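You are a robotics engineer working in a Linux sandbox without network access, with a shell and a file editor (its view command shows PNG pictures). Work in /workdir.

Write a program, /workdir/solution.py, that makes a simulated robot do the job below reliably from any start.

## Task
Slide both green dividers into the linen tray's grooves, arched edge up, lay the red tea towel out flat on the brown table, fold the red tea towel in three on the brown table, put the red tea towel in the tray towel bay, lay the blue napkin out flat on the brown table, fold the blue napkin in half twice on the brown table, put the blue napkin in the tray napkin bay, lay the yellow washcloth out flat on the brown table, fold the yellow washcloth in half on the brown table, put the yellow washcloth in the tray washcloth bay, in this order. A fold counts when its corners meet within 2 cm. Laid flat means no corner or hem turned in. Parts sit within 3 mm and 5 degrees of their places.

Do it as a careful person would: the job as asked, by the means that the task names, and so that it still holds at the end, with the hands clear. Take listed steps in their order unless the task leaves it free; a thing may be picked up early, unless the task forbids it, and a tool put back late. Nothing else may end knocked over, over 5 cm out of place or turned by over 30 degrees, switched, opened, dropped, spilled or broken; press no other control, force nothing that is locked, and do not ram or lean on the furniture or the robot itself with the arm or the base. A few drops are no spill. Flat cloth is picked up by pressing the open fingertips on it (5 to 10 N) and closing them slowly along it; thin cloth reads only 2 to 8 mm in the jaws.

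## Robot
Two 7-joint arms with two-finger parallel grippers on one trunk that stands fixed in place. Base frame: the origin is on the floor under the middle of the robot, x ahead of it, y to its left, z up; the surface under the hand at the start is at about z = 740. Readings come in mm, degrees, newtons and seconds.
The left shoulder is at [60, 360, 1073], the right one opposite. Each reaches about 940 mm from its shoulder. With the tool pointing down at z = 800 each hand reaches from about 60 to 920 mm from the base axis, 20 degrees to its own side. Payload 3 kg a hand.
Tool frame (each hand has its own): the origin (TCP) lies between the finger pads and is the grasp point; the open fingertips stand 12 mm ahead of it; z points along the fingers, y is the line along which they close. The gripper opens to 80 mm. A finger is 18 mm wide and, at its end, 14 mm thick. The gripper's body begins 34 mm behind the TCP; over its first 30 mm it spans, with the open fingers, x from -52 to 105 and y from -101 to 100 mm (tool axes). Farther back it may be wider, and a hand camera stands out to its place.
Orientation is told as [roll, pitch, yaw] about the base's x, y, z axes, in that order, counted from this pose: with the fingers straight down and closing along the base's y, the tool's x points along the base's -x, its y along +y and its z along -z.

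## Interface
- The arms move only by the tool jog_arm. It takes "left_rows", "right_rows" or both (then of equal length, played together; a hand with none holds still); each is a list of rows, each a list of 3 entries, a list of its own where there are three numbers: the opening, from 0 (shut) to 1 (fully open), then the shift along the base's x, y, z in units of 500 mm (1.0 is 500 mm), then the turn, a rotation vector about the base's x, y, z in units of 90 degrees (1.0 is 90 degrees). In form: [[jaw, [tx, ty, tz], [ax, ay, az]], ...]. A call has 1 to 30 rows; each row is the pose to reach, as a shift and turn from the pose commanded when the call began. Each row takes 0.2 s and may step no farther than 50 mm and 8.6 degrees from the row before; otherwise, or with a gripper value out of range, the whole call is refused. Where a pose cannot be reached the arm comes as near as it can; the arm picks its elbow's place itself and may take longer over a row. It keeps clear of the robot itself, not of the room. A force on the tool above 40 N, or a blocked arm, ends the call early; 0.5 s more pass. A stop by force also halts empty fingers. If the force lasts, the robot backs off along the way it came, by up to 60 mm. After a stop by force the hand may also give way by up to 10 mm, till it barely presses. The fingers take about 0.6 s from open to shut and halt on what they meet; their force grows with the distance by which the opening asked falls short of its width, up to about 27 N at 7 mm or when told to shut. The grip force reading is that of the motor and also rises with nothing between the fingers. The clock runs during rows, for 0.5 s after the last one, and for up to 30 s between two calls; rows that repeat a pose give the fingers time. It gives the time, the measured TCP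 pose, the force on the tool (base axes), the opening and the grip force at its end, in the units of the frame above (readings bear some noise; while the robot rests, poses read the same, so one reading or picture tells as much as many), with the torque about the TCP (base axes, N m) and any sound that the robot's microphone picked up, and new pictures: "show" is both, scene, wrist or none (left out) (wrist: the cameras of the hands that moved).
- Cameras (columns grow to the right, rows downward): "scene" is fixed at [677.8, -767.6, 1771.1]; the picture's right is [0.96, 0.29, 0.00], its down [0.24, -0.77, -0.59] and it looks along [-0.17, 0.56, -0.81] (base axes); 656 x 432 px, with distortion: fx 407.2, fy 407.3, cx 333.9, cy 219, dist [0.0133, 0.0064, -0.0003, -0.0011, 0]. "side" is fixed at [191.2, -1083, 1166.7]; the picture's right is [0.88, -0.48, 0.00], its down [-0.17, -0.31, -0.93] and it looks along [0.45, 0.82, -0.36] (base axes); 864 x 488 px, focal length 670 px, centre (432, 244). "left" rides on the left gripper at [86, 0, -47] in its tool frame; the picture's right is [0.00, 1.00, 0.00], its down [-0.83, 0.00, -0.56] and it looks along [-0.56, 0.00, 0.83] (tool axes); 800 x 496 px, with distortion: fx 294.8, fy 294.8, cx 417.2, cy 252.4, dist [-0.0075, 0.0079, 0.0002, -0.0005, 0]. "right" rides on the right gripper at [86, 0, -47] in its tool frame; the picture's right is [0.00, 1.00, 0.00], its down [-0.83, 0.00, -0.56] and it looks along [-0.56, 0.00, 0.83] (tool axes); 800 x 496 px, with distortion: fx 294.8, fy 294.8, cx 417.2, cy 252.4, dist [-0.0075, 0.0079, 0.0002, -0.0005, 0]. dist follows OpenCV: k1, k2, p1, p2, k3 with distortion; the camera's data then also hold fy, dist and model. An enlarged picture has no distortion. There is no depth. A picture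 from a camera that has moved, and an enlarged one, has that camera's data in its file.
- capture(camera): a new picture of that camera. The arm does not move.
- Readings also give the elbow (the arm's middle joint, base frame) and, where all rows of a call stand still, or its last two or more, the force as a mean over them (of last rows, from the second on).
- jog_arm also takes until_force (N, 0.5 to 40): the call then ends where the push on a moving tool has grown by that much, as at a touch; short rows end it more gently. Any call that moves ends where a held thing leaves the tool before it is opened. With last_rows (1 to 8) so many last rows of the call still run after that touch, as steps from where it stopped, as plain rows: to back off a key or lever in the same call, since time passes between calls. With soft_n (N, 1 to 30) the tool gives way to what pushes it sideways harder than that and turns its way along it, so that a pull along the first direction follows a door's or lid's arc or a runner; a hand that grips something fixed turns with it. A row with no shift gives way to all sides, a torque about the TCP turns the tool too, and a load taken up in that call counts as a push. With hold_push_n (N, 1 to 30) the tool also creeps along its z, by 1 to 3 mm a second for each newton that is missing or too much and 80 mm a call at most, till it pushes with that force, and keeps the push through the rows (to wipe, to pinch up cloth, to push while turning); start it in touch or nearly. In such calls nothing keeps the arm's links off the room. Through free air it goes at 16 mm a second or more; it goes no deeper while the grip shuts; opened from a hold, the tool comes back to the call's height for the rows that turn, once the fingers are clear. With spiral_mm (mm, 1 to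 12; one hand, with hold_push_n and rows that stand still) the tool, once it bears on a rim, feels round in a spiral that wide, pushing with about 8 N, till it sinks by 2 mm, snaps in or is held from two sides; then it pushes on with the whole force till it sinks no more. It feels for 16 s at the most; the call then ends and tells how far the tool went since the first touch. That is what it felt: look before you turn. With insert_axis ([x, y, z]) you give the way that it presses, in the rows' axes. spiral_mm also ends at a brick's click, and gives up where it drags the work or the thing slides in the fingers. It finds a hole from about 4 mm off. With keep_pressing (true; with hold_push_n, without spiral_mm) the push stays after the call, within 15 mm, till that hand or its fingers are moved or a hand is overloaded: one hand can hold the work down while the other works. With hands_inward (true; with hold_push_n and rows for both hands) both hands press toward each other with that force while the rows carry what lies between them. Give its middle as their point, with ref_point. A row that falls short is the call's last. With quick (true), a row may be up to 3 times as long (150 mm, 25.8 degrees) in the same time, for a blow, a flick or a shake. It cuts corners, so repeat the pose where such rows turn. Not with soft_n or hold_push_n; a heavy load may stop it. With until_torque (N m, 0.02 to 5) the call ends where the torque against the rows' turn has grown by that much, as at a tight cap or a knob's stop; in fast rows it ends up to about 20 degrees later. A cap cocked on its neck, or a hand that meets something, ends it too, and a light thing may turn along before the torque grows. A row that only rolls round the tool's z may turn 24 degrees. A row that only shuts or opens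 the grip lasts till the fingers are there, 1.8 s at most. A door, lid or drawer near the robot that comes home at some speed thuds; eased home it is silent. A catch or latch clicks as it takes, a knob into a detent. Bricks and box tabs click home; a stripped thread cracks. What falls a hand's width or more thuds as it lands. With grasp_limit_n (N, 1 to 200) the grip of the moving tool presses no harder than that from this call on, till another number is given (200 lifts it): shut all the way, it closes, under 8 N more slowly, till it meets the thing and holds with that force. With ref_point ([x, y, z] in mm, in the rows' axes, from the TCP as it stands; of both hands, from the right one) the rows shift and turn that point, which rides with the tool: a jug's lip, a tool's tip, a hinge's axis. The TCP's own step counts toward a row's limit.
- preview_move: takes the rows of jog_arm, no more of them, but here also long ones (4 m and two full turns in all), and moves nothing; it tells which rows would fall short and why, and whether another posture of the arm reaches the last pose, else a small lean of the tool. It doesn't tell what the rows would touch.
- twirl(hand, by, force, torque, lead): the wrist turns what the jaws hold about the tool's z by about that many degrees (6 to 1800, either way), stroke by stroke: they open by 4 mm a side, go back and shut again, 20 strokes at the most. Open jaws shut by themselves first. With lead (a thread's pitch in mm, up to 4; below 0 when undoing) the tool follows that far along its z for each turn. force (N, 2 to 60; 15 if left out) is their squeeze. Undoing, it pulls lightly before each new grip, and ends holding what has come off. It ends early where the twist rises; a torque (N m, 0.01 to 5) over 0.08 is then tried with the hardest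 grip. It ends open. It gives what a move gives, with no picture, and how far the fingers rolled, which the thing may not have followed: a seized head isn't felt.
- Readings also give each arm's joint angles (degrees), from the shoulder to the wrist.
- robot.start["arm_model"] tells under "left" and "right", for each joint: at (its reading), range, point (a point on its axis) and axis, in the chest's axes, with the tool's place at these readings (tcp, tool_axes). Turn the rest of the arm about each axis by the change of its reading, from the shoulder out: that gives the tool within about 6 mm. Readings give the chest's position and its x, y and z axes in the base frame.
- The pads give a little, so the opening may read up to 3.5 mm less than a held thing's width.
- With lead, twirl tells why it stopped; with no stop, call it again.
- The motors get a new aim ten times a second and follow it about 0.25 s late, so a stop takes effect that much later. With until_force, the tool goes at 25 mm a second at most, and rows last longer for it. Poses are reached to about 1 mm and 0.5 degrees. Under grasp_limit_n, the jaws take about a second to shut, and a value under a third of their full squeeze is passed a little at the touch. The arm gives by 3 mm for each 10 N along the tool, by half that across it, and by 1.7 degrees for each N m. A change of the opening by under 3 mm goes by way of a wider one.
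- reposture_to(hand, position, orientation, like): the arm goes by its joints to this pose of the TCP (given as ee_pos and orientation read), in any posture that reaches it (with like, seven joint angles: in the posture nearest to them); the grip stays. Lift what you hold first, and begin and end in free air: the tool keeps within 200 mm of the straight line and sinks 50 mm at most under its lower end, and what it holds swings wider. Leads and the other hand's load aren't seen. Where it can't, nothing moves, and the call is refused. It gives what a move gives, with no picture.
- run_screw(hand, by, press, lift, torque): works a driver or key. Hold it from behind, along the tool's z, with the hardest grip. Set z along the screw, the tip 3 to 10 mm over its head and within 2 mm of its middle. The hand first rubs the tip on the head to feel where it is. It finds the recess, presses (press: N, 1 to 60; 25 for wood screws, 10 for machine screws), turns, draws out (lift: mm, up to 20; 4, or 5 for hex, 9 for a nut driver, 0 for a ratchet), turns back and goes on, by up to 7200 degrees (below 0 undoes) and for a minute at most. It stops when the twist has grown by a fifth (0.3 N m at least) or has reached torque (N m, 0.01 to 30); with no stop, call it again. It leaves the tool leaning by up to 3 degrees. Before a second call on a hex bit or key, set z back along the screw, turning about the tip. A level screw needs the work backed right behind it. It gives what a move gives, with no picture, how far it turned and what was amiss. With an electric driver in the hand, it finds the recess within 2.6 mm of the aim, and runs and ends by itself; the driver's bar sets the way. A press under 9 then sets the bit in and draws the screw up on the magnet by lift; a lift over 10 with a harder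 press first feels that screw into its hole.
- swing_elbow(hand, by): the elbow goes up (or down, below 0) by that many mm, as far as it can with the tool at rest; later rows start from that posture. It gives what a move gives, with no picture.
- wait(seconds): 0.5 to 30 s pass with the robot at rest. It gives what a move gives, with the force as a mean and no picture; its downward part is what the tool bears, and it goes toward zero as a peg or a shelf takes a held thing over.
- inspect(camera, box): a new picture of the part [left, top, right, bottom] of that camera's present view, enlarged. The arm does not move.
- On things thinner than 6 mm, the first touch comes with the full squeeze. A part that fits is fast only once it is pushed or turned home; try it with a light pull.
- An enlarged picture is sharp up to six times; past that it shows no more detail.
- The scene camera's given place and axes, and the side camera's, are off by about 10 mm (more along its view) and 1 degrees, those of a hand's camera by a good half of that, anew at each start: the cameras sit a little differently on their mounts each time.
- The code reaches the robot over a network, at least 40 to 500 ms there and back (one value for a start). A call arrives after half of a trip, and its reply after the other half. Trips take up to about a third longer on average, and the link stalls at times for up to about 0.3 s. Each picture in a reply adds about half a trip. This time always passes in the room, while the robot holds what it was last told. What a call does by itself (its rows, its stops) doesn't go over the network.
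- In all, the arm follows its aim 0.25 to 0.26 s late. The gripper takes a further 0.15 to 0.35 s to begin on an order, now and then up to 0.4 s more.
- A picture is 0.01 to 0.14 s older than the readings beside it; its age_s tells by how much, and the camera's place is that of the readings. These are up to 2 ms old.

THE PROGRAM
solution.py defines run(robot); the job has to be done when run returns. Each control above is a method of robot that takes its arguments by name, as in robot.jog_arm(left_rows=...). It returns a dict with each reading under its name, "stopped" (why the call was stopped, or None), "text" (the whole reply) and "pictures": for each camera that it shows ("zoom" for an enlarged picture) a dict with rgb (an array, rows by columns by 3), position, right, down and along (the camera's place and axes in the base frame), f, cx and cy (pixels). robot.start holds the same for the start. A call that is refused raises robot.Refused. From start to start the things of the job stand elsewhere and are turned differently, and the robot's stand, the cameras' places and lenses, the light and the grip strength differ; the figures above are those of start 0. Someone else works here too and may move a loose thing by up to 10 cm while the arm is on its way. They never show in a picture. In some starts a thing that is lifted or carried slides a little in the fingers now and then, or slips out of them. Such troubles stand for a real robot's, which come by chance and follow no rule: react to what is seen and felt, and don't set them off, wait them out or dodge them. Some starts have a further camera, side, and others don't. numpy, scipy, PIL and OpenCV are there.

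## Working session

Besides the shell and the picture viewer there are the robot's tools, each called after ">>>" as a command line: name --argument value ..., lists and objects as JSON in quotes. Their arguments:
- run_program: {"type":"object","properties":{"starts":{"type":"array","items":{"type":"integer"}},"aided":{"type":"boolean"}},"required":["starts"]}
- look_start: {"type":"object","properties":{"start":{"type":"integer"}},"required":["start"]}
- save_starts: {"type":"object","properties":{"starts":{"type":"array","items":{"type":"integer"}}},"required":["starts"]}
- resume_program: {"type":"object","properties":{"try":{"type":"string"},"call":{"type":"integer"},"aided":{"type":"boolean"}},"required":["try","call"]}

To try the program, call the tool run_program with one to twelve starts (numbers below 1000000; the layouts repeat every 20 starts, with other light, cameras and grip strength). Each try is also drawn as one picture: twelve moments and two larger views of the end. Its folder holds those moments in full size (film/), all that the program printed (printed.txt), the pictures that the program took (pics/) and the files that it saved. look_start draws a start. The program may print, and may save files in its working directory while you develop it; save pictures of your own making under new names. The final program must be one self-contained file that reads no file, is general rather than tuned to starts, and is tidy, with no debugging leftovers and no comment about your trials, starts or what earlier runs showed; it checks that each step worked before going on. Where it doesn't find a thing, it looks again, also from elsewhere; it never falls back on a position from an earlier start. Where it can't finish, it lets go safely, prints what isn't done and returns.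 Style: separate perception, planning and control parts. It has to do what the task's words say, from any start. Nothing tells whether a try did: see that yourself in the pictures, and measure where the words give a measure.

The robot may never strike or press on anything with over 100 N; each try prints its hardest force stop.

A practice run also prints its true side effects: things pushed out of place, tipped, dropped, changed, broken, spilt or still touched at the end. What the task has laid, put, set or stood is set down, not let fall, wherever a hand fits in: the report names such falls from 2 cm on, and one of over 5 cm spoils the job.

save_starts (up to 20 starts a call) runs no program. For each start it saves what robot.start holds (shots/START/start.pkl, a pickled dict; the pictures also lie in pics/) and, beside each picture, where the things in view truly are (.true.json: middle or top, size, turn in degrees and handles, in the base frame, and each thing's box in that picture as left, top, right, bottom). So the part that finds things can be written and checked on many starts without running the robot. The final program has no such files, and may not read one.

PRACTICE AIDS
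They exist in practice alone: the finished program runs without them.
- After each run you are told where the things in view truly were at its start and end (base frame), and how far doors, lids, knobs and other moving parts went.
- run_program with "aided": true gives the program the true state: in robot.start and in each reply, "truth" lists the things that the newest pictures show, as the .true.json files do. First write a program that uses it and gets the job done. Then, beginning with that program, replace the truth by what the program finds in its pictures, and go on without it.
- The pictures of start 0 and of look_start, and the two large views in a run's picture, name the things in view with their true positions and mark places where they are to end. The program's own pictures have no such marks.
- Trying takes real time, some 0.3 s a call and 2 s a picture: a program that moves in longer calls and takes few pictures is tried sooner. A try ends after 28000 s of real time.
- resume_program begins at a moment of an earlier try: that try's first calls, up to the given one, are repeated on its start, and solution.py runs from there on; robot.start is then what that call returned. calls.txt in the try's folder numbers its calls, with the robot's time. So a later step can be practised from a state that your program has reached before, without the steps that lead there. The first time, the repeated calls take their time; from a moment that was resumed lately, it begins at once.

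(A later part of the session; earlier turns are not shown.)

View /workdir/v/a.png

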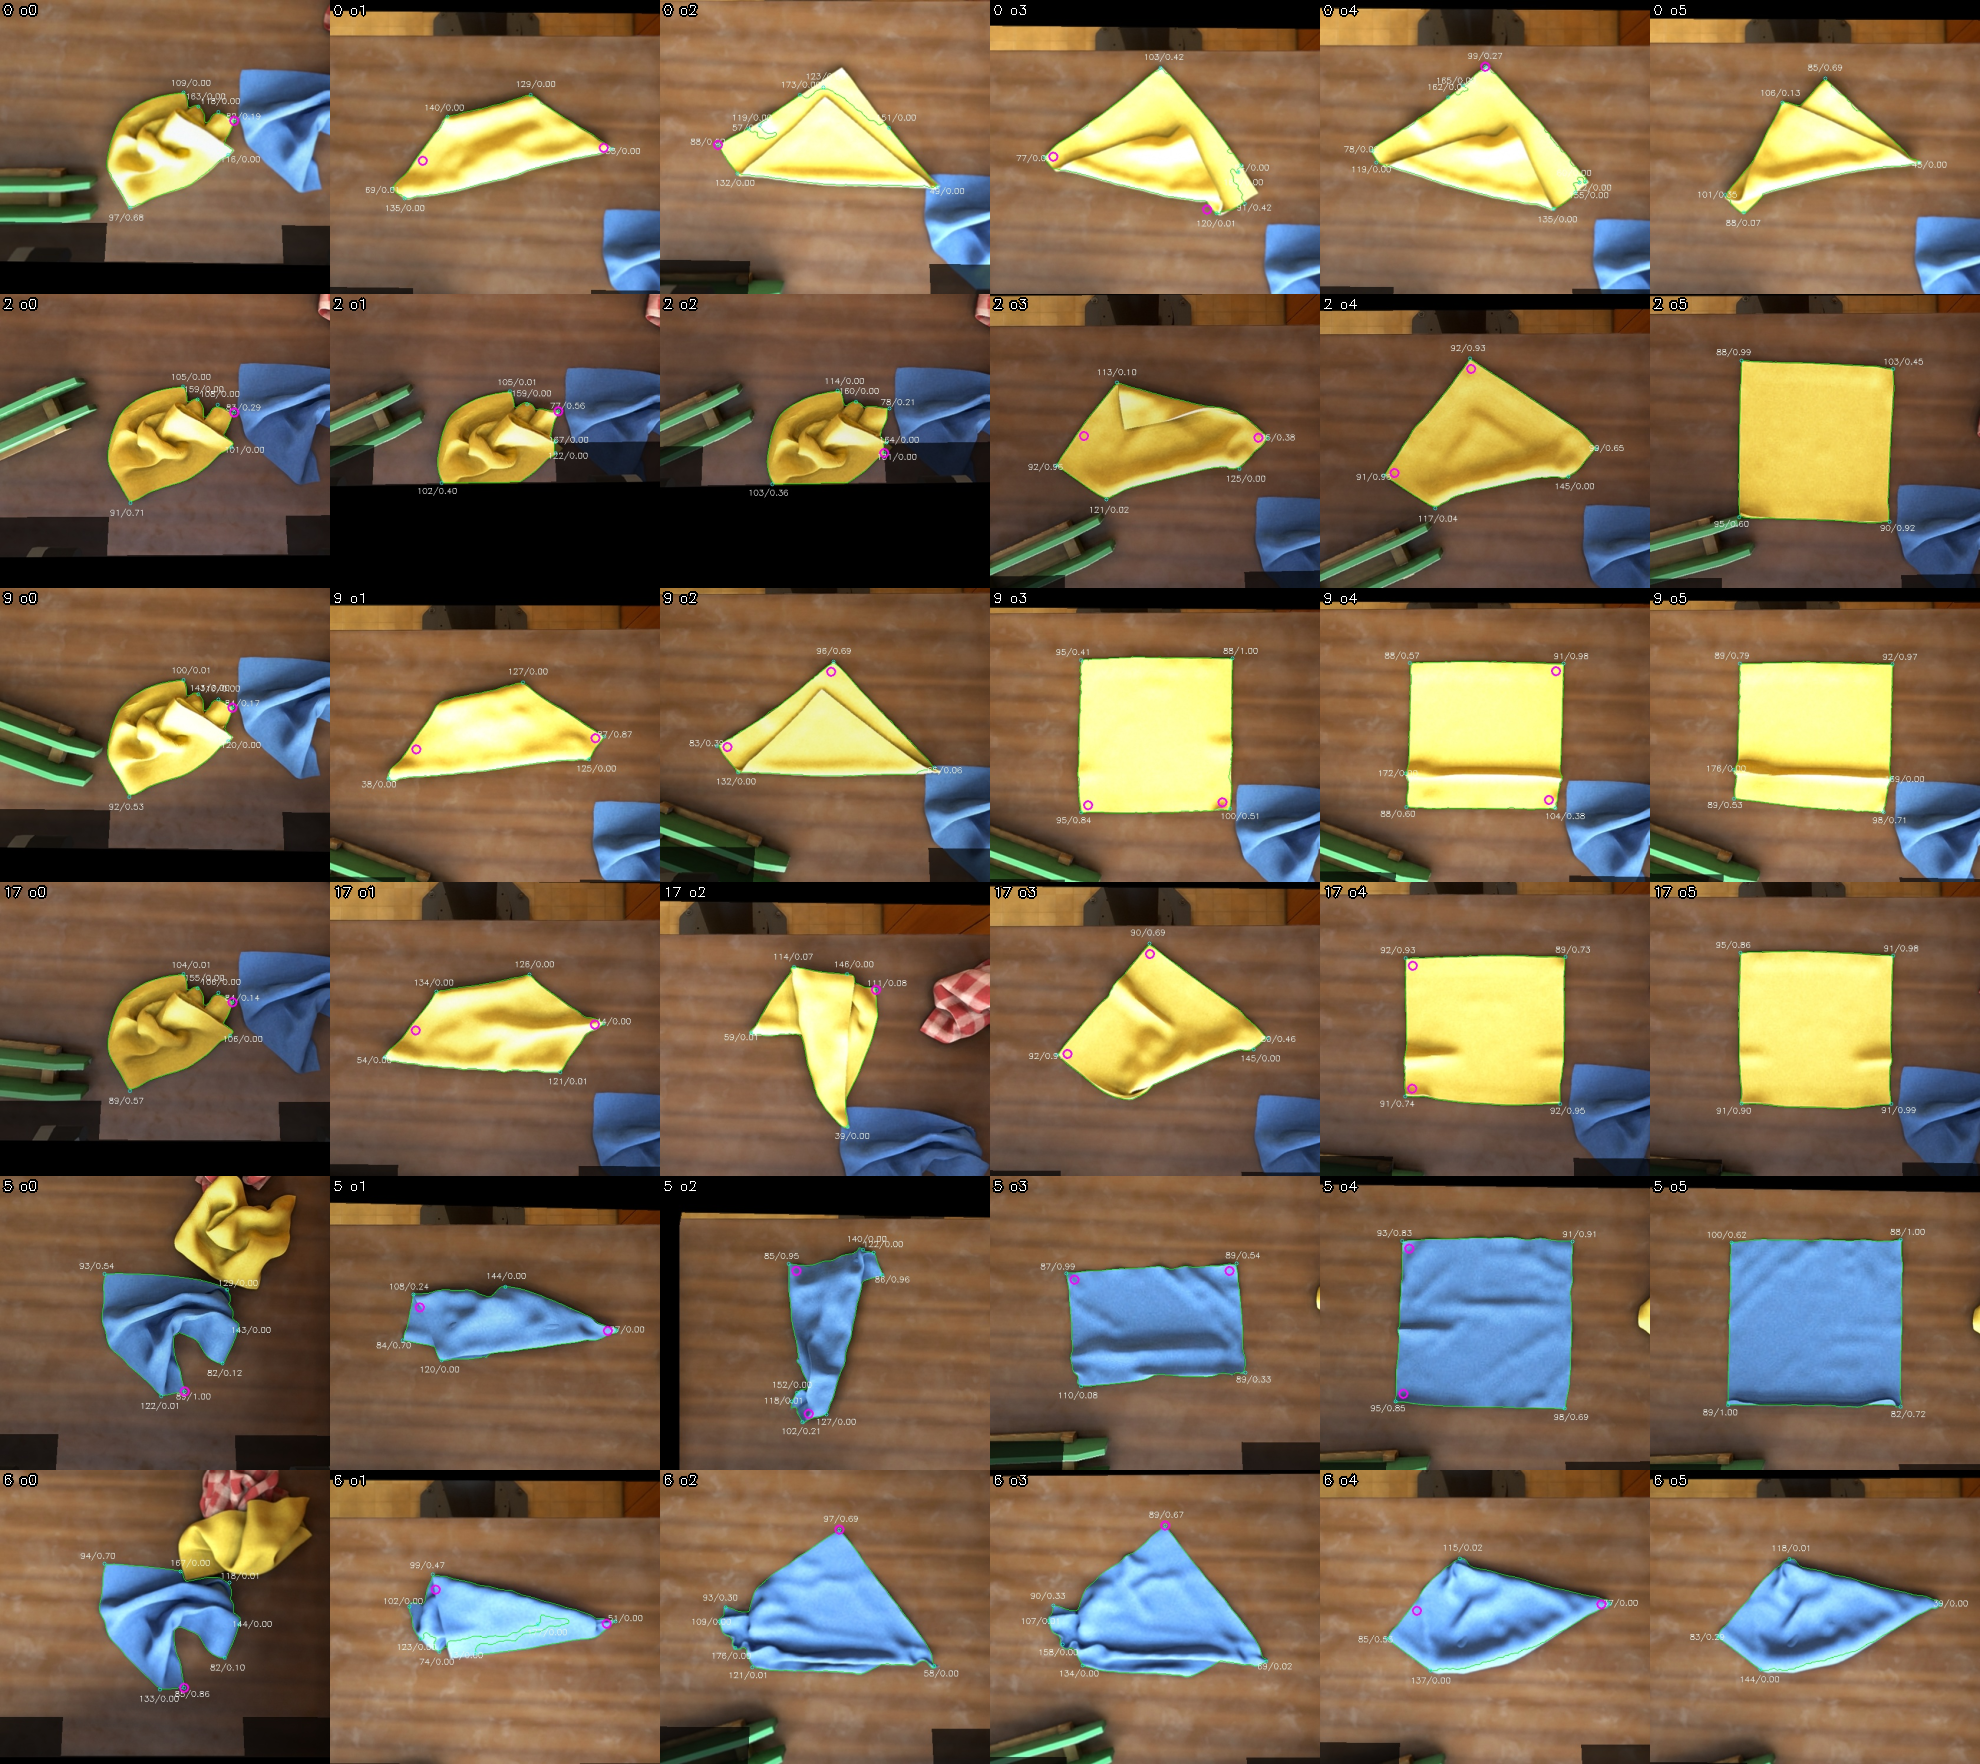

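View /workdir/v/b.png

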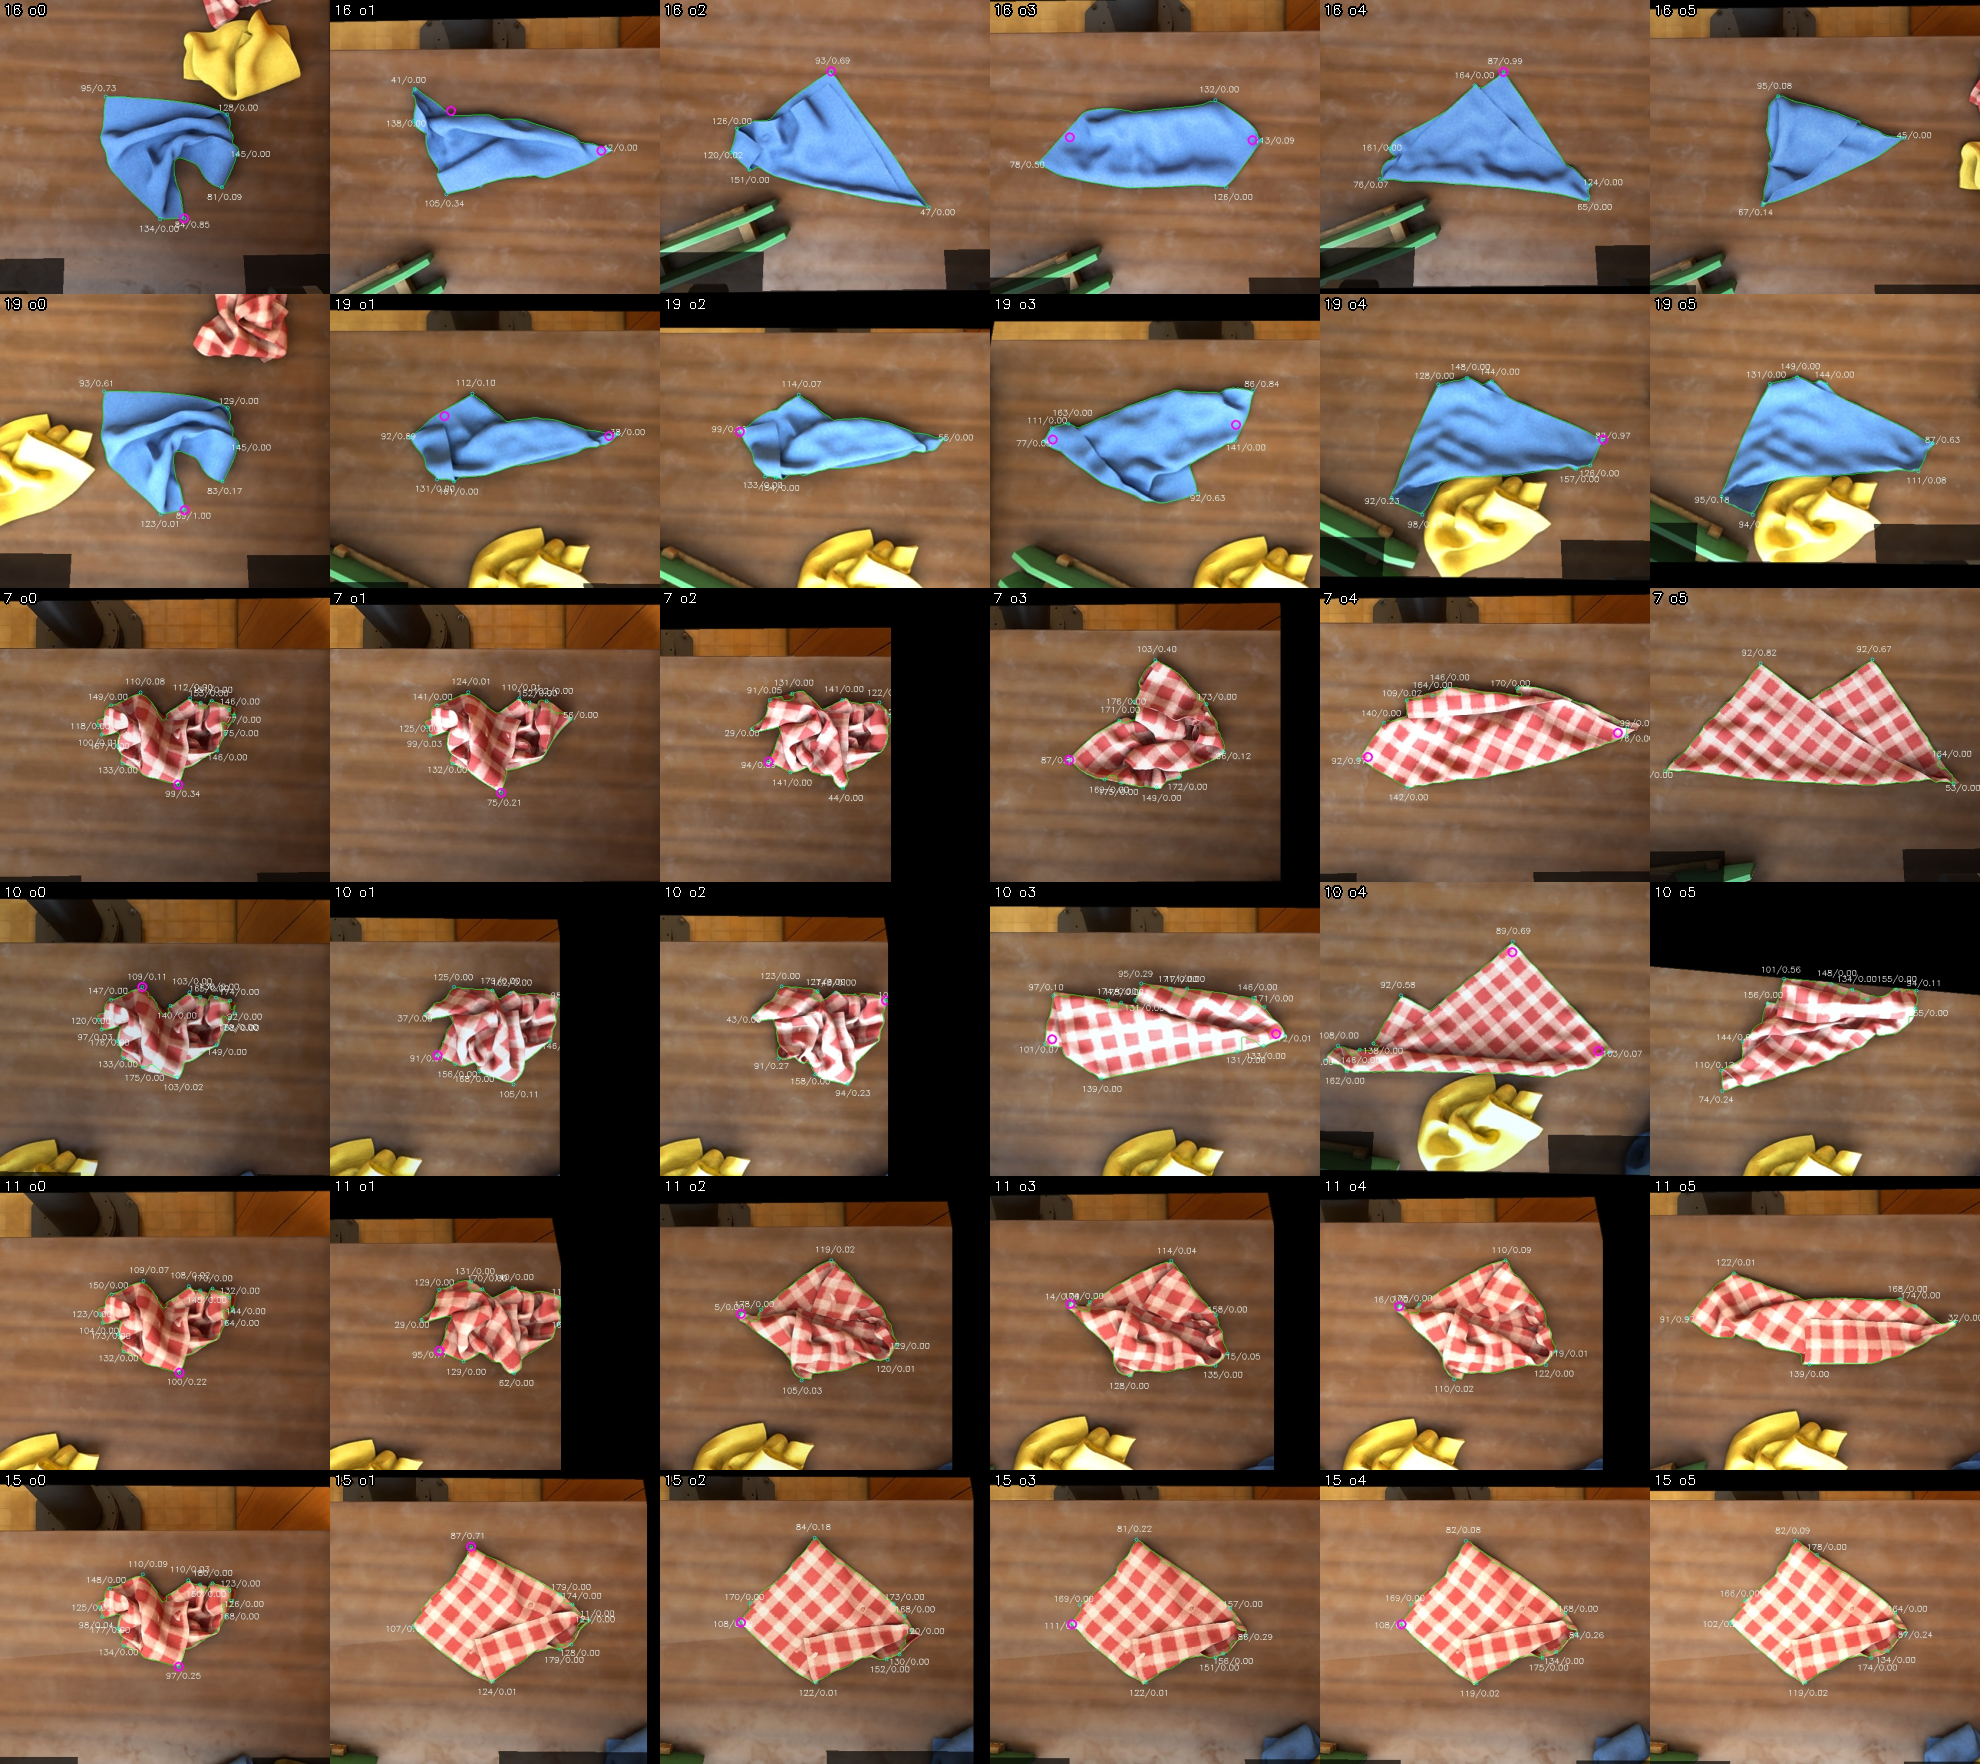

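```bash
cd /workdir; for s in 2 5 6 19 7 15 11; do echo $s; grep "pinch\|IT\|above.*stopped\|lift2" runs/005_start$s/log.txt | sed 's/\[-\?[0-9.]*, -\?[0-9.]*, \(-\?[0-9.]*\)\] F/yaw\1 F/g; s/area.*//; s/stopped in row/stop/; s/(left hand): the force on the tool passed its limit//' | cut -c1-170; done; grep -h "limit" runs/005*/log.txt | awk '{print $2}' | sort | uniq -c;  grep -h "stretch" runs/005_start{5,9,7}/log.txt | cut -c1-250
```

```text
2
[11] pinch t=33.5  l:[399.7, 291.4, 755.4] yaw-18.0 F[-0.44, 0.29, 6.67] w2.3
IT 0 
[19] pinch t=52.9 stop 4  a l:[678.2, 221.2, 752.4] yaw-65.0 F[-0.12, 0.19, 0.98] w39.6
IT 1 
[29] pinch t=74.4 stop 7  a l:[673.0, 215.9, 752.2] yaw-58.3 F[-1.25, -0.2, 5.13] w18.6
IT 2 
[39] pinch t=103.0  l:[733.6, 209.2, 755.6] yaw-113.1 F[-0.57, -0.08, 6.64] w6.1
IT 3 
[49] pinch t=126.9  l:[489.9, 243.8, 755.9] yaw-90.4 F[-0.13, 0.21, 6.59] w0.0 r:[488.8, -53.1, 755.7] yaw89.6 F[0.18, -0.27, 6.36] w2.8
IT 4 
[56] pinch t=150.2  l:[359.3, 50.2, 755.6] yaw-36.1 F[1.12, 0.81, 6.56] w5.8 r:[536.7, -80.1, 755.8] yaw143.7 F[-0.86, 0.71, 6.75] w6.1
[57] lift2 t=153.1  l:[349.8, 203.0, 1016.6] yaw-90.1 F[0.3, 0.4, -0.4] w2.8 r:[349.0, -3.8, 1015.6] yaw89.8 F[-0.9, 0.0, -0.6] w2.5
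5
[11] pinch t=29.4  l:[511.5, 346.0, 755.0] yaw25.8 F[-0.58, 0.56, 5.84] w3.1
[19] pinch t=49.9  l:[691.7, 213.5, 755.1] yaw-65.1 F[0.19, 0.06, 5.92] w9.0
IT 0 
[27] pinch t=72.2  l:[786.2, 369.4, 753.4] yaw-122.9 F[-0.56, 0.05, 6.47] w2.2
IT 1 
[37] pinch t=99.9 stop 7  a l:[479.8, 268.0, 752.3] yaw-97.1 F[-1.13, -0.14, 6.53] w19.8 r:[441.9, -48.5, 754.0] yaw82.9 F[-0.98, -0.11, 5.93] w19.8
[38] lift2 t=102.2  l:[348.8, 252.0, 1017.9] yaw-89.8 F[0.5, 1.0, 0.3] w0.1 r:[351.7, -53.6, 1016.3] yaw90.1 F[-0.3, 0.1, 0.1] w3.1
IT 2 
[48] pinch t=131.3  l:[632.0, -81.3, 754.3] yaw-174.9 F[-0.5, 0.12, 6.68] w6.0 r:[391.8, -101.4, 753.6] yaw5.0 F[-0.77, -0.12, 6.65] w2.3
[49] lift2 t=135.5  l:[345.9, 213.7, 1055.4] yaw-90.2 F[-0.4, 1.3, -0.3] w2.2 r:[349.3, -14.7, 1057.3] yaw89.7 F[0.0, 0.1, -0.1] w2.2
IT 3 
[59] pinch t=159.3  l:[491.4, 218.2, 754.4] yaw-87.0 F[-0.18, -0.27, 6.43] w1.6 r:[506.8, -44.3, 753.5] yaw93.3 F[0.39, -0.16, 6.68] w2.2
[60] lift2 t=162.1  l:[348.0, 223.7, 1060.1] yaw-89.8 F[-0.4, 0.4, -0.4] w1.6 r:[348.7, -22.5, 1059.1] yaw90.0 F[0.5, 0.3, 0.3] w2.2
IT 4 
[70] pinch t=187.3  l:[422.8, -26.6, 753.7] yaw-2.3 F[-0.11, 0.68, 6.04] w2.0 r:[669.5, -31.7, 753.5] yaw177.5 F[-0.14, 0.49, 6.15] w1.9
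[71] lift2 t=191.9  l:[348.8, 217.0, 1055.2] yaw-90.0 F[0.5, -0.6, -0.4] w2.0 r:[346.7, -16.3, 1058.1] yaw89.9 F[0.5, 0.3, 0.7] w1.9
6
[11] pinch t=29.0  l:[392.7, 286.0, 754.2] yaw-6.6 F[-0.15, -0.14, 6.02] w2.4
[19] pinch t=59.8  l:[691.3, 214.4, 754.9] yaw-68.9 F[0.7, 0.0, 6.72] w7.5
IT 0 
[27] pinch t=81.1  l:[789.4, 369.7, 753.4] yaw-129.0 F[-0.28, -0.5, 6.27] w1.7
IT 1 
[37] pinch t=112.2  l:[476.4, 265.4, 753.5] yaw-101.2 F[0.72, 0.17, 6.62] w2.0 r:[420.9, -23.0, 754.3] yaw78.9 F[0.33, -0.23, 6.64] w1.8
[38] lift2 t=114.4  l:[348.8, 239.8, 1014.7] yaw-90.6 F[0.5, -0.4, -0.1] w1.9 r:[350.3, -40.4, 1016.0] yaw89.9 F[-0.8, -0.8, 0.0] w1.8
IT 2 
[48] pinch t=135.2  l:[426.3, 99.0, 753.6] yaw-9.3 F[-0.13, 0.08, 6.12] w0.0
IT 3 
[55] pinch t=154.1  l:[413.9, 95.0, 753.3] yaw-6.4 F[-0.56, -0.3, 6.1] w1.6
IT 4 
[65] pinch t=178.0 stop 6  a l:[479.1, 262.2, 752.5] yaw-88.2 F[-0.99, 0.15, 4.77] w27.1 r:[489.6, -52.4, 753.5] yaw92.0 F[-0.64, -0.42, 4.33] w23.2
[66] lift2 t=180.4  l:[350.1, 248.9, 1016.8] yaw-90.0 F[-0.5, -0.4, 0.4] w0.2 r:[350.0, -48.7, 1017.8] yaw90.2 F[0.0, -0.3, 0.5] w0.4
19
[11] pinch t=28.1  l:[389.6, 289.4, 753.6] yaw-9.5 F[-0.84, -0.05, 5.56] w2.4
[19] pinch t=46.9 stop 5  a l:[682.8, 218.5, 752.4] yaw-65.5 F[-0.98, 0.01, 3.08] w31.8
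IT 0 
[27] pinch t=68.1  l:[789.0, 373.4, 753.2] yaw-123.7 F[0.39, -0.27, 6.18] w1.9
IT 1 
[37] pinch t=99.0 stop 8  a l:[474.7, 265.4, 752.3] yaw-96.9 F[-1.49, -0.15, 6.61] w17.1 r:[443.4, -17.6, 754.5] yaw82.9 F[0.04, -0.16, 6.37] w12.1
[38] lift2 t=101.2  l:[349.6, 236.3, 1018.6] yaw-89.9 F[-0.5, 0.3, 0.5] w0.0 r:[347.3, -33.5, 1016.5] yaw89.9 F[-0.8, 0.8, 0.6] w0.0
IT 2 
[48] pinch t=127.1  r:[466.7, -58.1, 753.6] yaw77.6 F[-0.15, -0.25, 6.33] w2.5
IT 3 
[58] pinch t=151.4  l:[442.5, 98.3, 753.6] yaw-85.4 F[-0.58, 0.03, 6.47] w2.1 r:[464.5, -210.6, 753.6] yaw94.9 F[0.38, -0.34, 6.32] w2.0
[59] lift2 t=153.8  l:[351.4, 247.6, 1014.7] yaw-89.5 F[0.2, 0.3, -0.1] w2.1 r:[350.3, -45.2, 1014.0] yaw90.1 F[-0.3, 0.6, -0.9] w2.0
IT 4 
[69] pinch t=174.1 stop 9  a l:[592.2, 315.0, 752.3] yaw-71.1 F[-0.65, 0.4, 6.34] w5.0
7
[11] pinch t=29.4  l:[783.3, 363.2, 753.6] yaw-124.1 F[-0.68, 0.1, 5.84] w2.1
[19] pinch t=55.2  l:[687.0, 212.8, 754.3] yaw-69.0 F[0.33, 0.74, 6.45] w7.6
IT 0 
[27] pinch t=74.6  l:[517.4, 354.9, 753.7] yaw26.9 F[-0.44, 0.23, 6.36] w0.0
IT 1 
[34] pinch t=85.7 stop 5  a l:[528.7, 340.7, 752.3] yaw21.2 F[-1.49, -0.19, 4.3] w33.7
IT 2 
[44] pinch t=111.0  l:[473.5, 273.6, 754.2] yaw-70.0 F[-0.66, 0.3, 5.94] w3.0
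IT 3 
[54] pinch t=138.2  l:[520.9, 125.8, 753.9] yaw-87.3 F[-0.28, 0.19, 6.4] w2.6
IT 4 
[64] pinch t=165.8  l:[485.5, 367.4, 753.9] yaw-84.6 F[-1.15, 0.13, 6.31] w2.8 r:[526.3, -53.0, 753.9] yaw95.4 F[-0.49, -0.11, 6.39] w2.0
[65] lift2 t=168.2  l:[350.8, 306.5, 1001.0] yaw-89.9 F[-0.8, -0.1, -0.1] w2.7 r:[349.3, -105.5, 997.5] yaw89.8 F[0.0, 0.4, 0.3] w2.0
15
[11] pinch t=35.8  l:[785.3, 364.8, 753.6] yaw-123.3 F[-0.04, 0.25, 6.24] w2.3
[19] pinch t=62.8  l:[689.2, 217.4, 754.1] yaw-66.8 F[1.02, 0.53, 6.48] w7.3
IT 0 
[27] pinch t=86.8  l:[517.0, 350.8, 753.5] yaw26.9 F[-0.83, 0.53, 6.49] w1.7
IT 1 
[37] pinch t=114.4 stop 5  a l:[386.7, 174.4, 752.5] yaw-164.4 F[-1.06, 0.98, 5.23] w31.8
IT 2 
[47] pinch t=145.3  l:[502.9, 91.8, 754.7] yaw-82.0 F[-0.53, -0.17, 6.5] w0.0
IT 3 
[54] pinch t=162.3  l:[506.6, 86.6, 754.4] yaw-80.9 F[-1.08, 0.23, 6.58] w0.0
IT 4 
[61] pinch t=179.5  l:[505.9, 84.4, 754.5] yaw-83.3 F[-1.04, 0.01, 6.42] w0.0
11
[11] pinch t=30.2  l:[784.4, 364.9, 753.6] yaw-123.9 F[-0.56, -0.07, 6.25] w1.7
[19] pinch t=48.8 stop 5  a l:[685.3, 216.5, 752.4] yaw-64.6 F[-0.76, 0.49, 3.45] w30.0
IT 0 
[27] pinch t=64.2 stop 5  a l:[517.7, 352.2, 752.4] yaw26.1 F[-0.07, -0.03, 0.9] w33.6
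IT 1 
[37] pinch t=89.8  l:[478.7, 275.2, 754.2] yaw-67.3 F[-0.86, 0.02, 6.15] w3.6
IT 2 
[47] pinch t=113.8 stop 7  a l:[454.6, 120.9, 752.4] yaw-127.1 F[-1.24, 0.95, 4.89] w19.6
IT 3 
[57] pinch t=137.0 stop 7  a l:[447.1, 131.7, 752.3] yaw-130.4 F[-0.49, 0.34, 3.46] w26.7
IT 4 
[67] pinch t=160.2 stop 5  a l:[450.0, 132.9, 752.3] yaw-128.6 F[0.08, 0.67, 2.34] w29.7
     19 pinch
[15] look t=40.9  l:[695.7, 165.6, 1130.7] [0.0, 23.2, -0.2] F[-0.5, 0.3, -0.2] w80.1 r:[379.6, -429.4, 1080.5] [0.0, 0.0, -0.1] F[0.1, 0.1, -0.4] w80.0 left hand out of reach, approached as far as the arm canrow 11 (row 11: the arm is stretched; sho
[39] stretch t=104.4  l:[349.8, 290.8, 1018.7] [0.0, -0.2, -89.9] F[-0.4, -0.4, 0.2] w0.1 r:[349.8, -91.3, 1018.1] [-0.2, -0.3, 90.0] F[-0.5, -0.2, -0.6] w3.1
[50] stretch t=136.9  l:[348.3, 233.4, 1056.2] [0.1, 0.0, -90.2] F[0.6, -0.1, -0.1] w2.2 r:[349.3, -31.9, 1057.7] [0.2, 0.1, 90.1] F[0.3, -0.1, -0.1] w2.2
[61] stretch t=163.1  l:[348.8, 232.7, 1060.4] [0.1, -0.1, -89.9] F[-0.1, 0.2, -0.5] w1.6 r:[349.4, -32.8, 1056.9] [0.3, 0.0, 89.9] F[-0.2, -0.1, 0.2] w2.2
[72] stretch t=193.4  l:[347.9, 233.1, 1055.0] [0.0, 0.1, -90.0] F[-0.6, -1.3, -0.5] w2.0 r:[349.2, -32.1, 1057.2] [0.1, -0.1, 89.9] F[0.1, 0.4, -0.4] w1.9
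[15] look t=41.9  l:[697.2, 170.7, 1131.5] [0.2, 23.0, 0.1] F[0.4, -0.2, -0.3] w79.8 r:[379.5, -428.5, 1080.0] [0.0, 0.1, 0.0] F[-0.6, -0.6, -0.7] w80.0 left hand out of reach, approached as far as the arm canrow 11 (row 11: the arm is stretched; sho
[31] stretch t=85.9  l:[348.8, 262.8, 981.4] [-0.6, 0.4, -89.7] F[0.2, -1.0, -0.1] w5.6 r:[348.9, -61.8, 981.3] [-0.1, 0.2, 90.1] F[-0.2, 0.9, -1.0] w4.0
[42] stretch t=112.7 stopped in row 3 (right hand): the force on the tool changed by as muc l:[349.1, 211.4, 1018.0] [-0.1, 0.4, -89.7] F[-0.3, -2.4, 0.4] w3.3 r:[348.7, -11.8, 1017.4] [0.2, -0.3, 90.1] F[0.0, 1.9, 0.3] w2.5
[53] stretch t=144.7  l:[350.3, 215.2, 1014.9] [-0.1, 0.2, -90.1] F[-0.6, -1.2, -0.2] w4.6 r:[350.0, -10.6, 1015.6] [0.0, -0.1, 90.1] F[0.7, 0.5, -0.5] w4.9
[61] above t=165.9  l:[406.7, 224.2, 756.8] [0.1, 0.2, -3.3] F[0.5, -1.1, 1.8] w40.1 r:[623.9, 209.3, 769.4] [0.0, 0.3, 176.6] F[0.2, 0.2, -0.5] w39.6 right hand out of reach, approached as far as the arm canrow 4 (row 4: the arm is stretched; short 
[62] pinch t=167.3  l:[407.2, 223.8, 755.9] [-0.1, 0.1, -3.3] F[-0.74, 0.14, 5.15] w40.1 r:[622.8, 209.0, 761.1] [0.0, 0.4, 176.6] F[0.0, 0.04, 0.14] w39.6 right hand out of reach, approached as far as the arm canrow 3 (row 3: the arm is stretched; s
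[66] stretch t=191.5  l:[348.6, 210.8, 1021.9] [0.2, 0.1, -89.8] F[0.9, -0.5, -0.5] w0.0 r:[350.2, -10.8, 1017.3] [-0.3, 0.0, 90.1] F[0.4, 0.0, -0.3] w0.0
[15] look t=41.0  l:[709.5, 182.8, 1120.3] [-0.1, 21.9, 0.1] F[-0.4, -0.8, 0.3] w79.7 r:[379.8, -428.2, 1078.4] [-0.1, 0.1, 0.0] F[0.0, -1.1, 0.1] w80.0 left hand out of reach, approached as far as the arm canrow 9 (row 9: the arm is stretched; short
[66] stretch t=170.1  l:[350.5, 330.8, 999.5] [-0.4, 0.0, -89.9] F[-0.2, -1.1, -0.4] w2.7 r:[349.2, -131.3, 998.0] [0.1, 0.3, 89.8] F[-0.7, 1.5, -1.5] w2.0
```

```bash
cd /workdir && ls && ls dev runs | head -80 && cat dev/lib1.py
```

```text
dev
pics
runs
shots
solution.py
src
start0
v
dev:
cal2.py
cal_test.py
col.py
e1.py
e2.py
e3.py
e4.py
lib0.py
lib1.py
mont.py
mounts.pkl
per1.py
sheet.py
summ.py
t.py

runs:
002_start0
003_start1
003_start12
003_start13
003_start2
003_start4
003_start8
004_start0
004_start10
004_start11
004_start5
004_start6
004_start7
005_start0
005_start10
005_start11
005_start15
005_start16
005_start17
005_start19
005_start2
005_start5
005_start6
005_start7
005_start9
import math, time, pickle, os
import numpy as np, cv2
from scipy.spatial.transform import Rotation as Rot

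R_DOWN = np.diag([-1.0, 1.0, -1.0])
ZT=740.0; TIP=12.3
def V(*a): return np.array(a, float)
def unit(v): v=np.array(v,float); return v/np.linalg.norm(v)
def tool(yaw=0.0, pitch=0.0, roll=0.0):
    return Rot.from_euler('xyz', [roll, pitch, yaw], degrees=True).as_matrix() @ R_DOWN
LOG=None
def log(*a):
    global LOG
    if LOG is None: LOG=open('log.txt','w')
    print(*a,file=LOG,flush=True)
class Bot:
    def __init__(s, robot):
        s.r = robot; s.last = robot.start; s.jaw = {h: min(1,max(0,robot.start[h+'_gripper_width']/80)) for h in ('left','right')}
        for h in s.jaw:
            if s.jaw[h]<0.15: s.jaw[h]=0
        s.n=0; s.t0=time.time(); s.aim={}; s.T={}
        for h in s.jaw: s.sync(h)
        s.note(robot.start)
    def note(s,r):
        for t in r.get('truth') or []: s.T[t['name']]=t
    def sync(s,h): s.aim[h]=(s.pos(h),s.rot(h))
    def pos(s,h): return np.array(s.last[h+'_ee_pos'],float)
    def rot(s,h):
        r,p,y = s.last[h+'_orientation']; return tool(y,p,r)
    def log(s,tag='',hs=('left','right')):
        l=s.last
        log(f"[{s.n}] {tag} t={l['t']:.1f}",(l['stopped'] or '')[:70],*[f"{h[0]}:{l[h+'_ee_pos']} {l[h+'_orientation']} F{l.get(h+'_mean force',l[h+'_contact_force'])} w{l[h+'_gripper_width']}" for h in hs],*[k+l[k] for k in l if 'reach' in k or 'sound' in k or 'short' in k])
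    def call(s,name,**kw):
        r=getattr(s.r,name)(**kw); s.n+=1
        if 'left_ee_pos' in r: s.last=r
        s.note(r)
        return r
    def move(s, paths, step=48, astep=8.4, hold=0, tag='', **kw):
        hs=list(paths); cur={h:(*s.aim[h],s.jaw[h]) for h in hs}
        seq={h:[] for h in hs}
        for i in range(len(paths[hs[0]])):
            nxt={}; n=1
            for h in hs:
                p,R,j=paths[h][i]; c=cur[h]
                p=c[0] if p is None else np.array(p,float); R=c[1] if R is None else R; j=c[2] if j is None else j
                nxt[h]=(p,R,j)
                n=max(n,math.ceil(np.linalg.norm(p-c[0])/step),math.ceil(np.degrees(Rot.from_matrix(R@c[1].T).magnitude())/astep))
            for h in hs:
                c=cur[h]; p,R,j=nxt[h]; rv=Rot.from_matrix(R@c[1].T).as_rotvec()
                for k in range(1,n+1):
                    a=k/n; seq[h].append((c[0]+a*(p-c[0]),Rot.from_rotvec(a*rv).as_matrix()@c[1],j))
            cur=nxt
        for h in hs: seq[h]+= [seq[h][-1]]*hold
        N=len(seq[hs[0]])
        for a in range(0,N,30):
            rows={}
            for h in hs:
                b=s.aim[h]
                rows[h+'_rows']=[[float(j),((p-b[0])/500).tolist(),(Rot.from_matrix(R@b[1].T).as_rotvec()/(np.pi/2)).tolist()] for p,R,j in seq[h][a:a+30]]
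                e=seq[h][min(N,a+30)-1]; s.aim[h]=e[:2]; s.jaw[h]=e[2]
            k=dict(kw)
            if a+30<N: k.pop('show',None)
            r=s.call('jog_arm',**rows,**k)
            for h in hs:
                if r['stopped'] or 'hold_push_n' in kw or np.linalg.norm(s.pos(h)-s.aim[h][0])>8: s.sync(h)
            if r['stopped']: break
        s.log(tag,hs)
        return r
    def go(s,h,p=None,R=None,j=None,**kw): return s.move({h:[(p,R,j)]},**kw)
    def shot(s,cam,name,box=None):
        r=s.call('inspect',camera=cam,box=box) if box else s.call('capture',camera=cam)
        p=list(r['pictures'].values())[0]
        cv2.imwrite(f's{s.n:03d}_{name}.jpg',p['rgb'][:,:,::-1]); return p
    def zoom(s,cam,name,P,half):
        c=s.r.start['pictures'][cam]; q=np.array(P)-c['position']; d=q@c['along']
        u=c['cx']+c['f']*(q@c['right'])/d; v=c['cy']+c['f']*(q@c['down'])/d; H,W=c['rgb'].shape[:2]
        hh=min(H/2,c['f']*half/d); hw=min(W/2,hh*W/H); u=min(max(u,hw),W-hw); v=min(max(v,hh),H-hh)
        return s.shot(cam,name,[int(u-hw),int(v-hh),int(u+hw),int(v+hh)])
    def corners(s,name,tag=''):
        t=s.T[name]; c=np.array(t['corners'])
        log('    T',tag,name[:3],c.astype(int).tolist(),'top',t['top_z'],'sides',[int(np.linalg.norm(c[i]-c[(i+1)%4])) for i in range(4)],'diag',[int(np.linalg.norm(c[i]-c[i+2])) for i in range(2)])
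        return c
    def top(s,h,xy,name,height=430,other=None):
        R=tool(0,24); d=R@V(-0.5592,0,0.829); cam=V(xy[0],xy[1],ZT)+V(0,0,height)
        paths={h:[(cam-R@V(86,0,-47),R,1)]}
        if other: paths.update(other)
        s.move(paths,hold=2,tag='top')
        return s.shot(h,name,[150,20,684,351])
    def pinch(s,targets,opening=30,force=7,rows=6):
        """targets: hand -> (xy,R)"""
        j=opening/80
        s.move({h:[(V(*xy[:2],max(ZT+120,min(s.aim[h][0][2],ZT+200))),R,j),(V(*xy[:2],ZT+TIP+8),R,j)] for h,(xy,R) in targets.items()},hold=1,tag='above')
        s.move({h:[(None,None,j)]*4+[(None,None,j*(1-(k+1)/rows)) for k in range(rows)] for h in targets},hold=2,hold_push_n=force,tag='pinch')
RED,BLUE,YEL='red tea towel','blue napkin','yellow washcloth'
```

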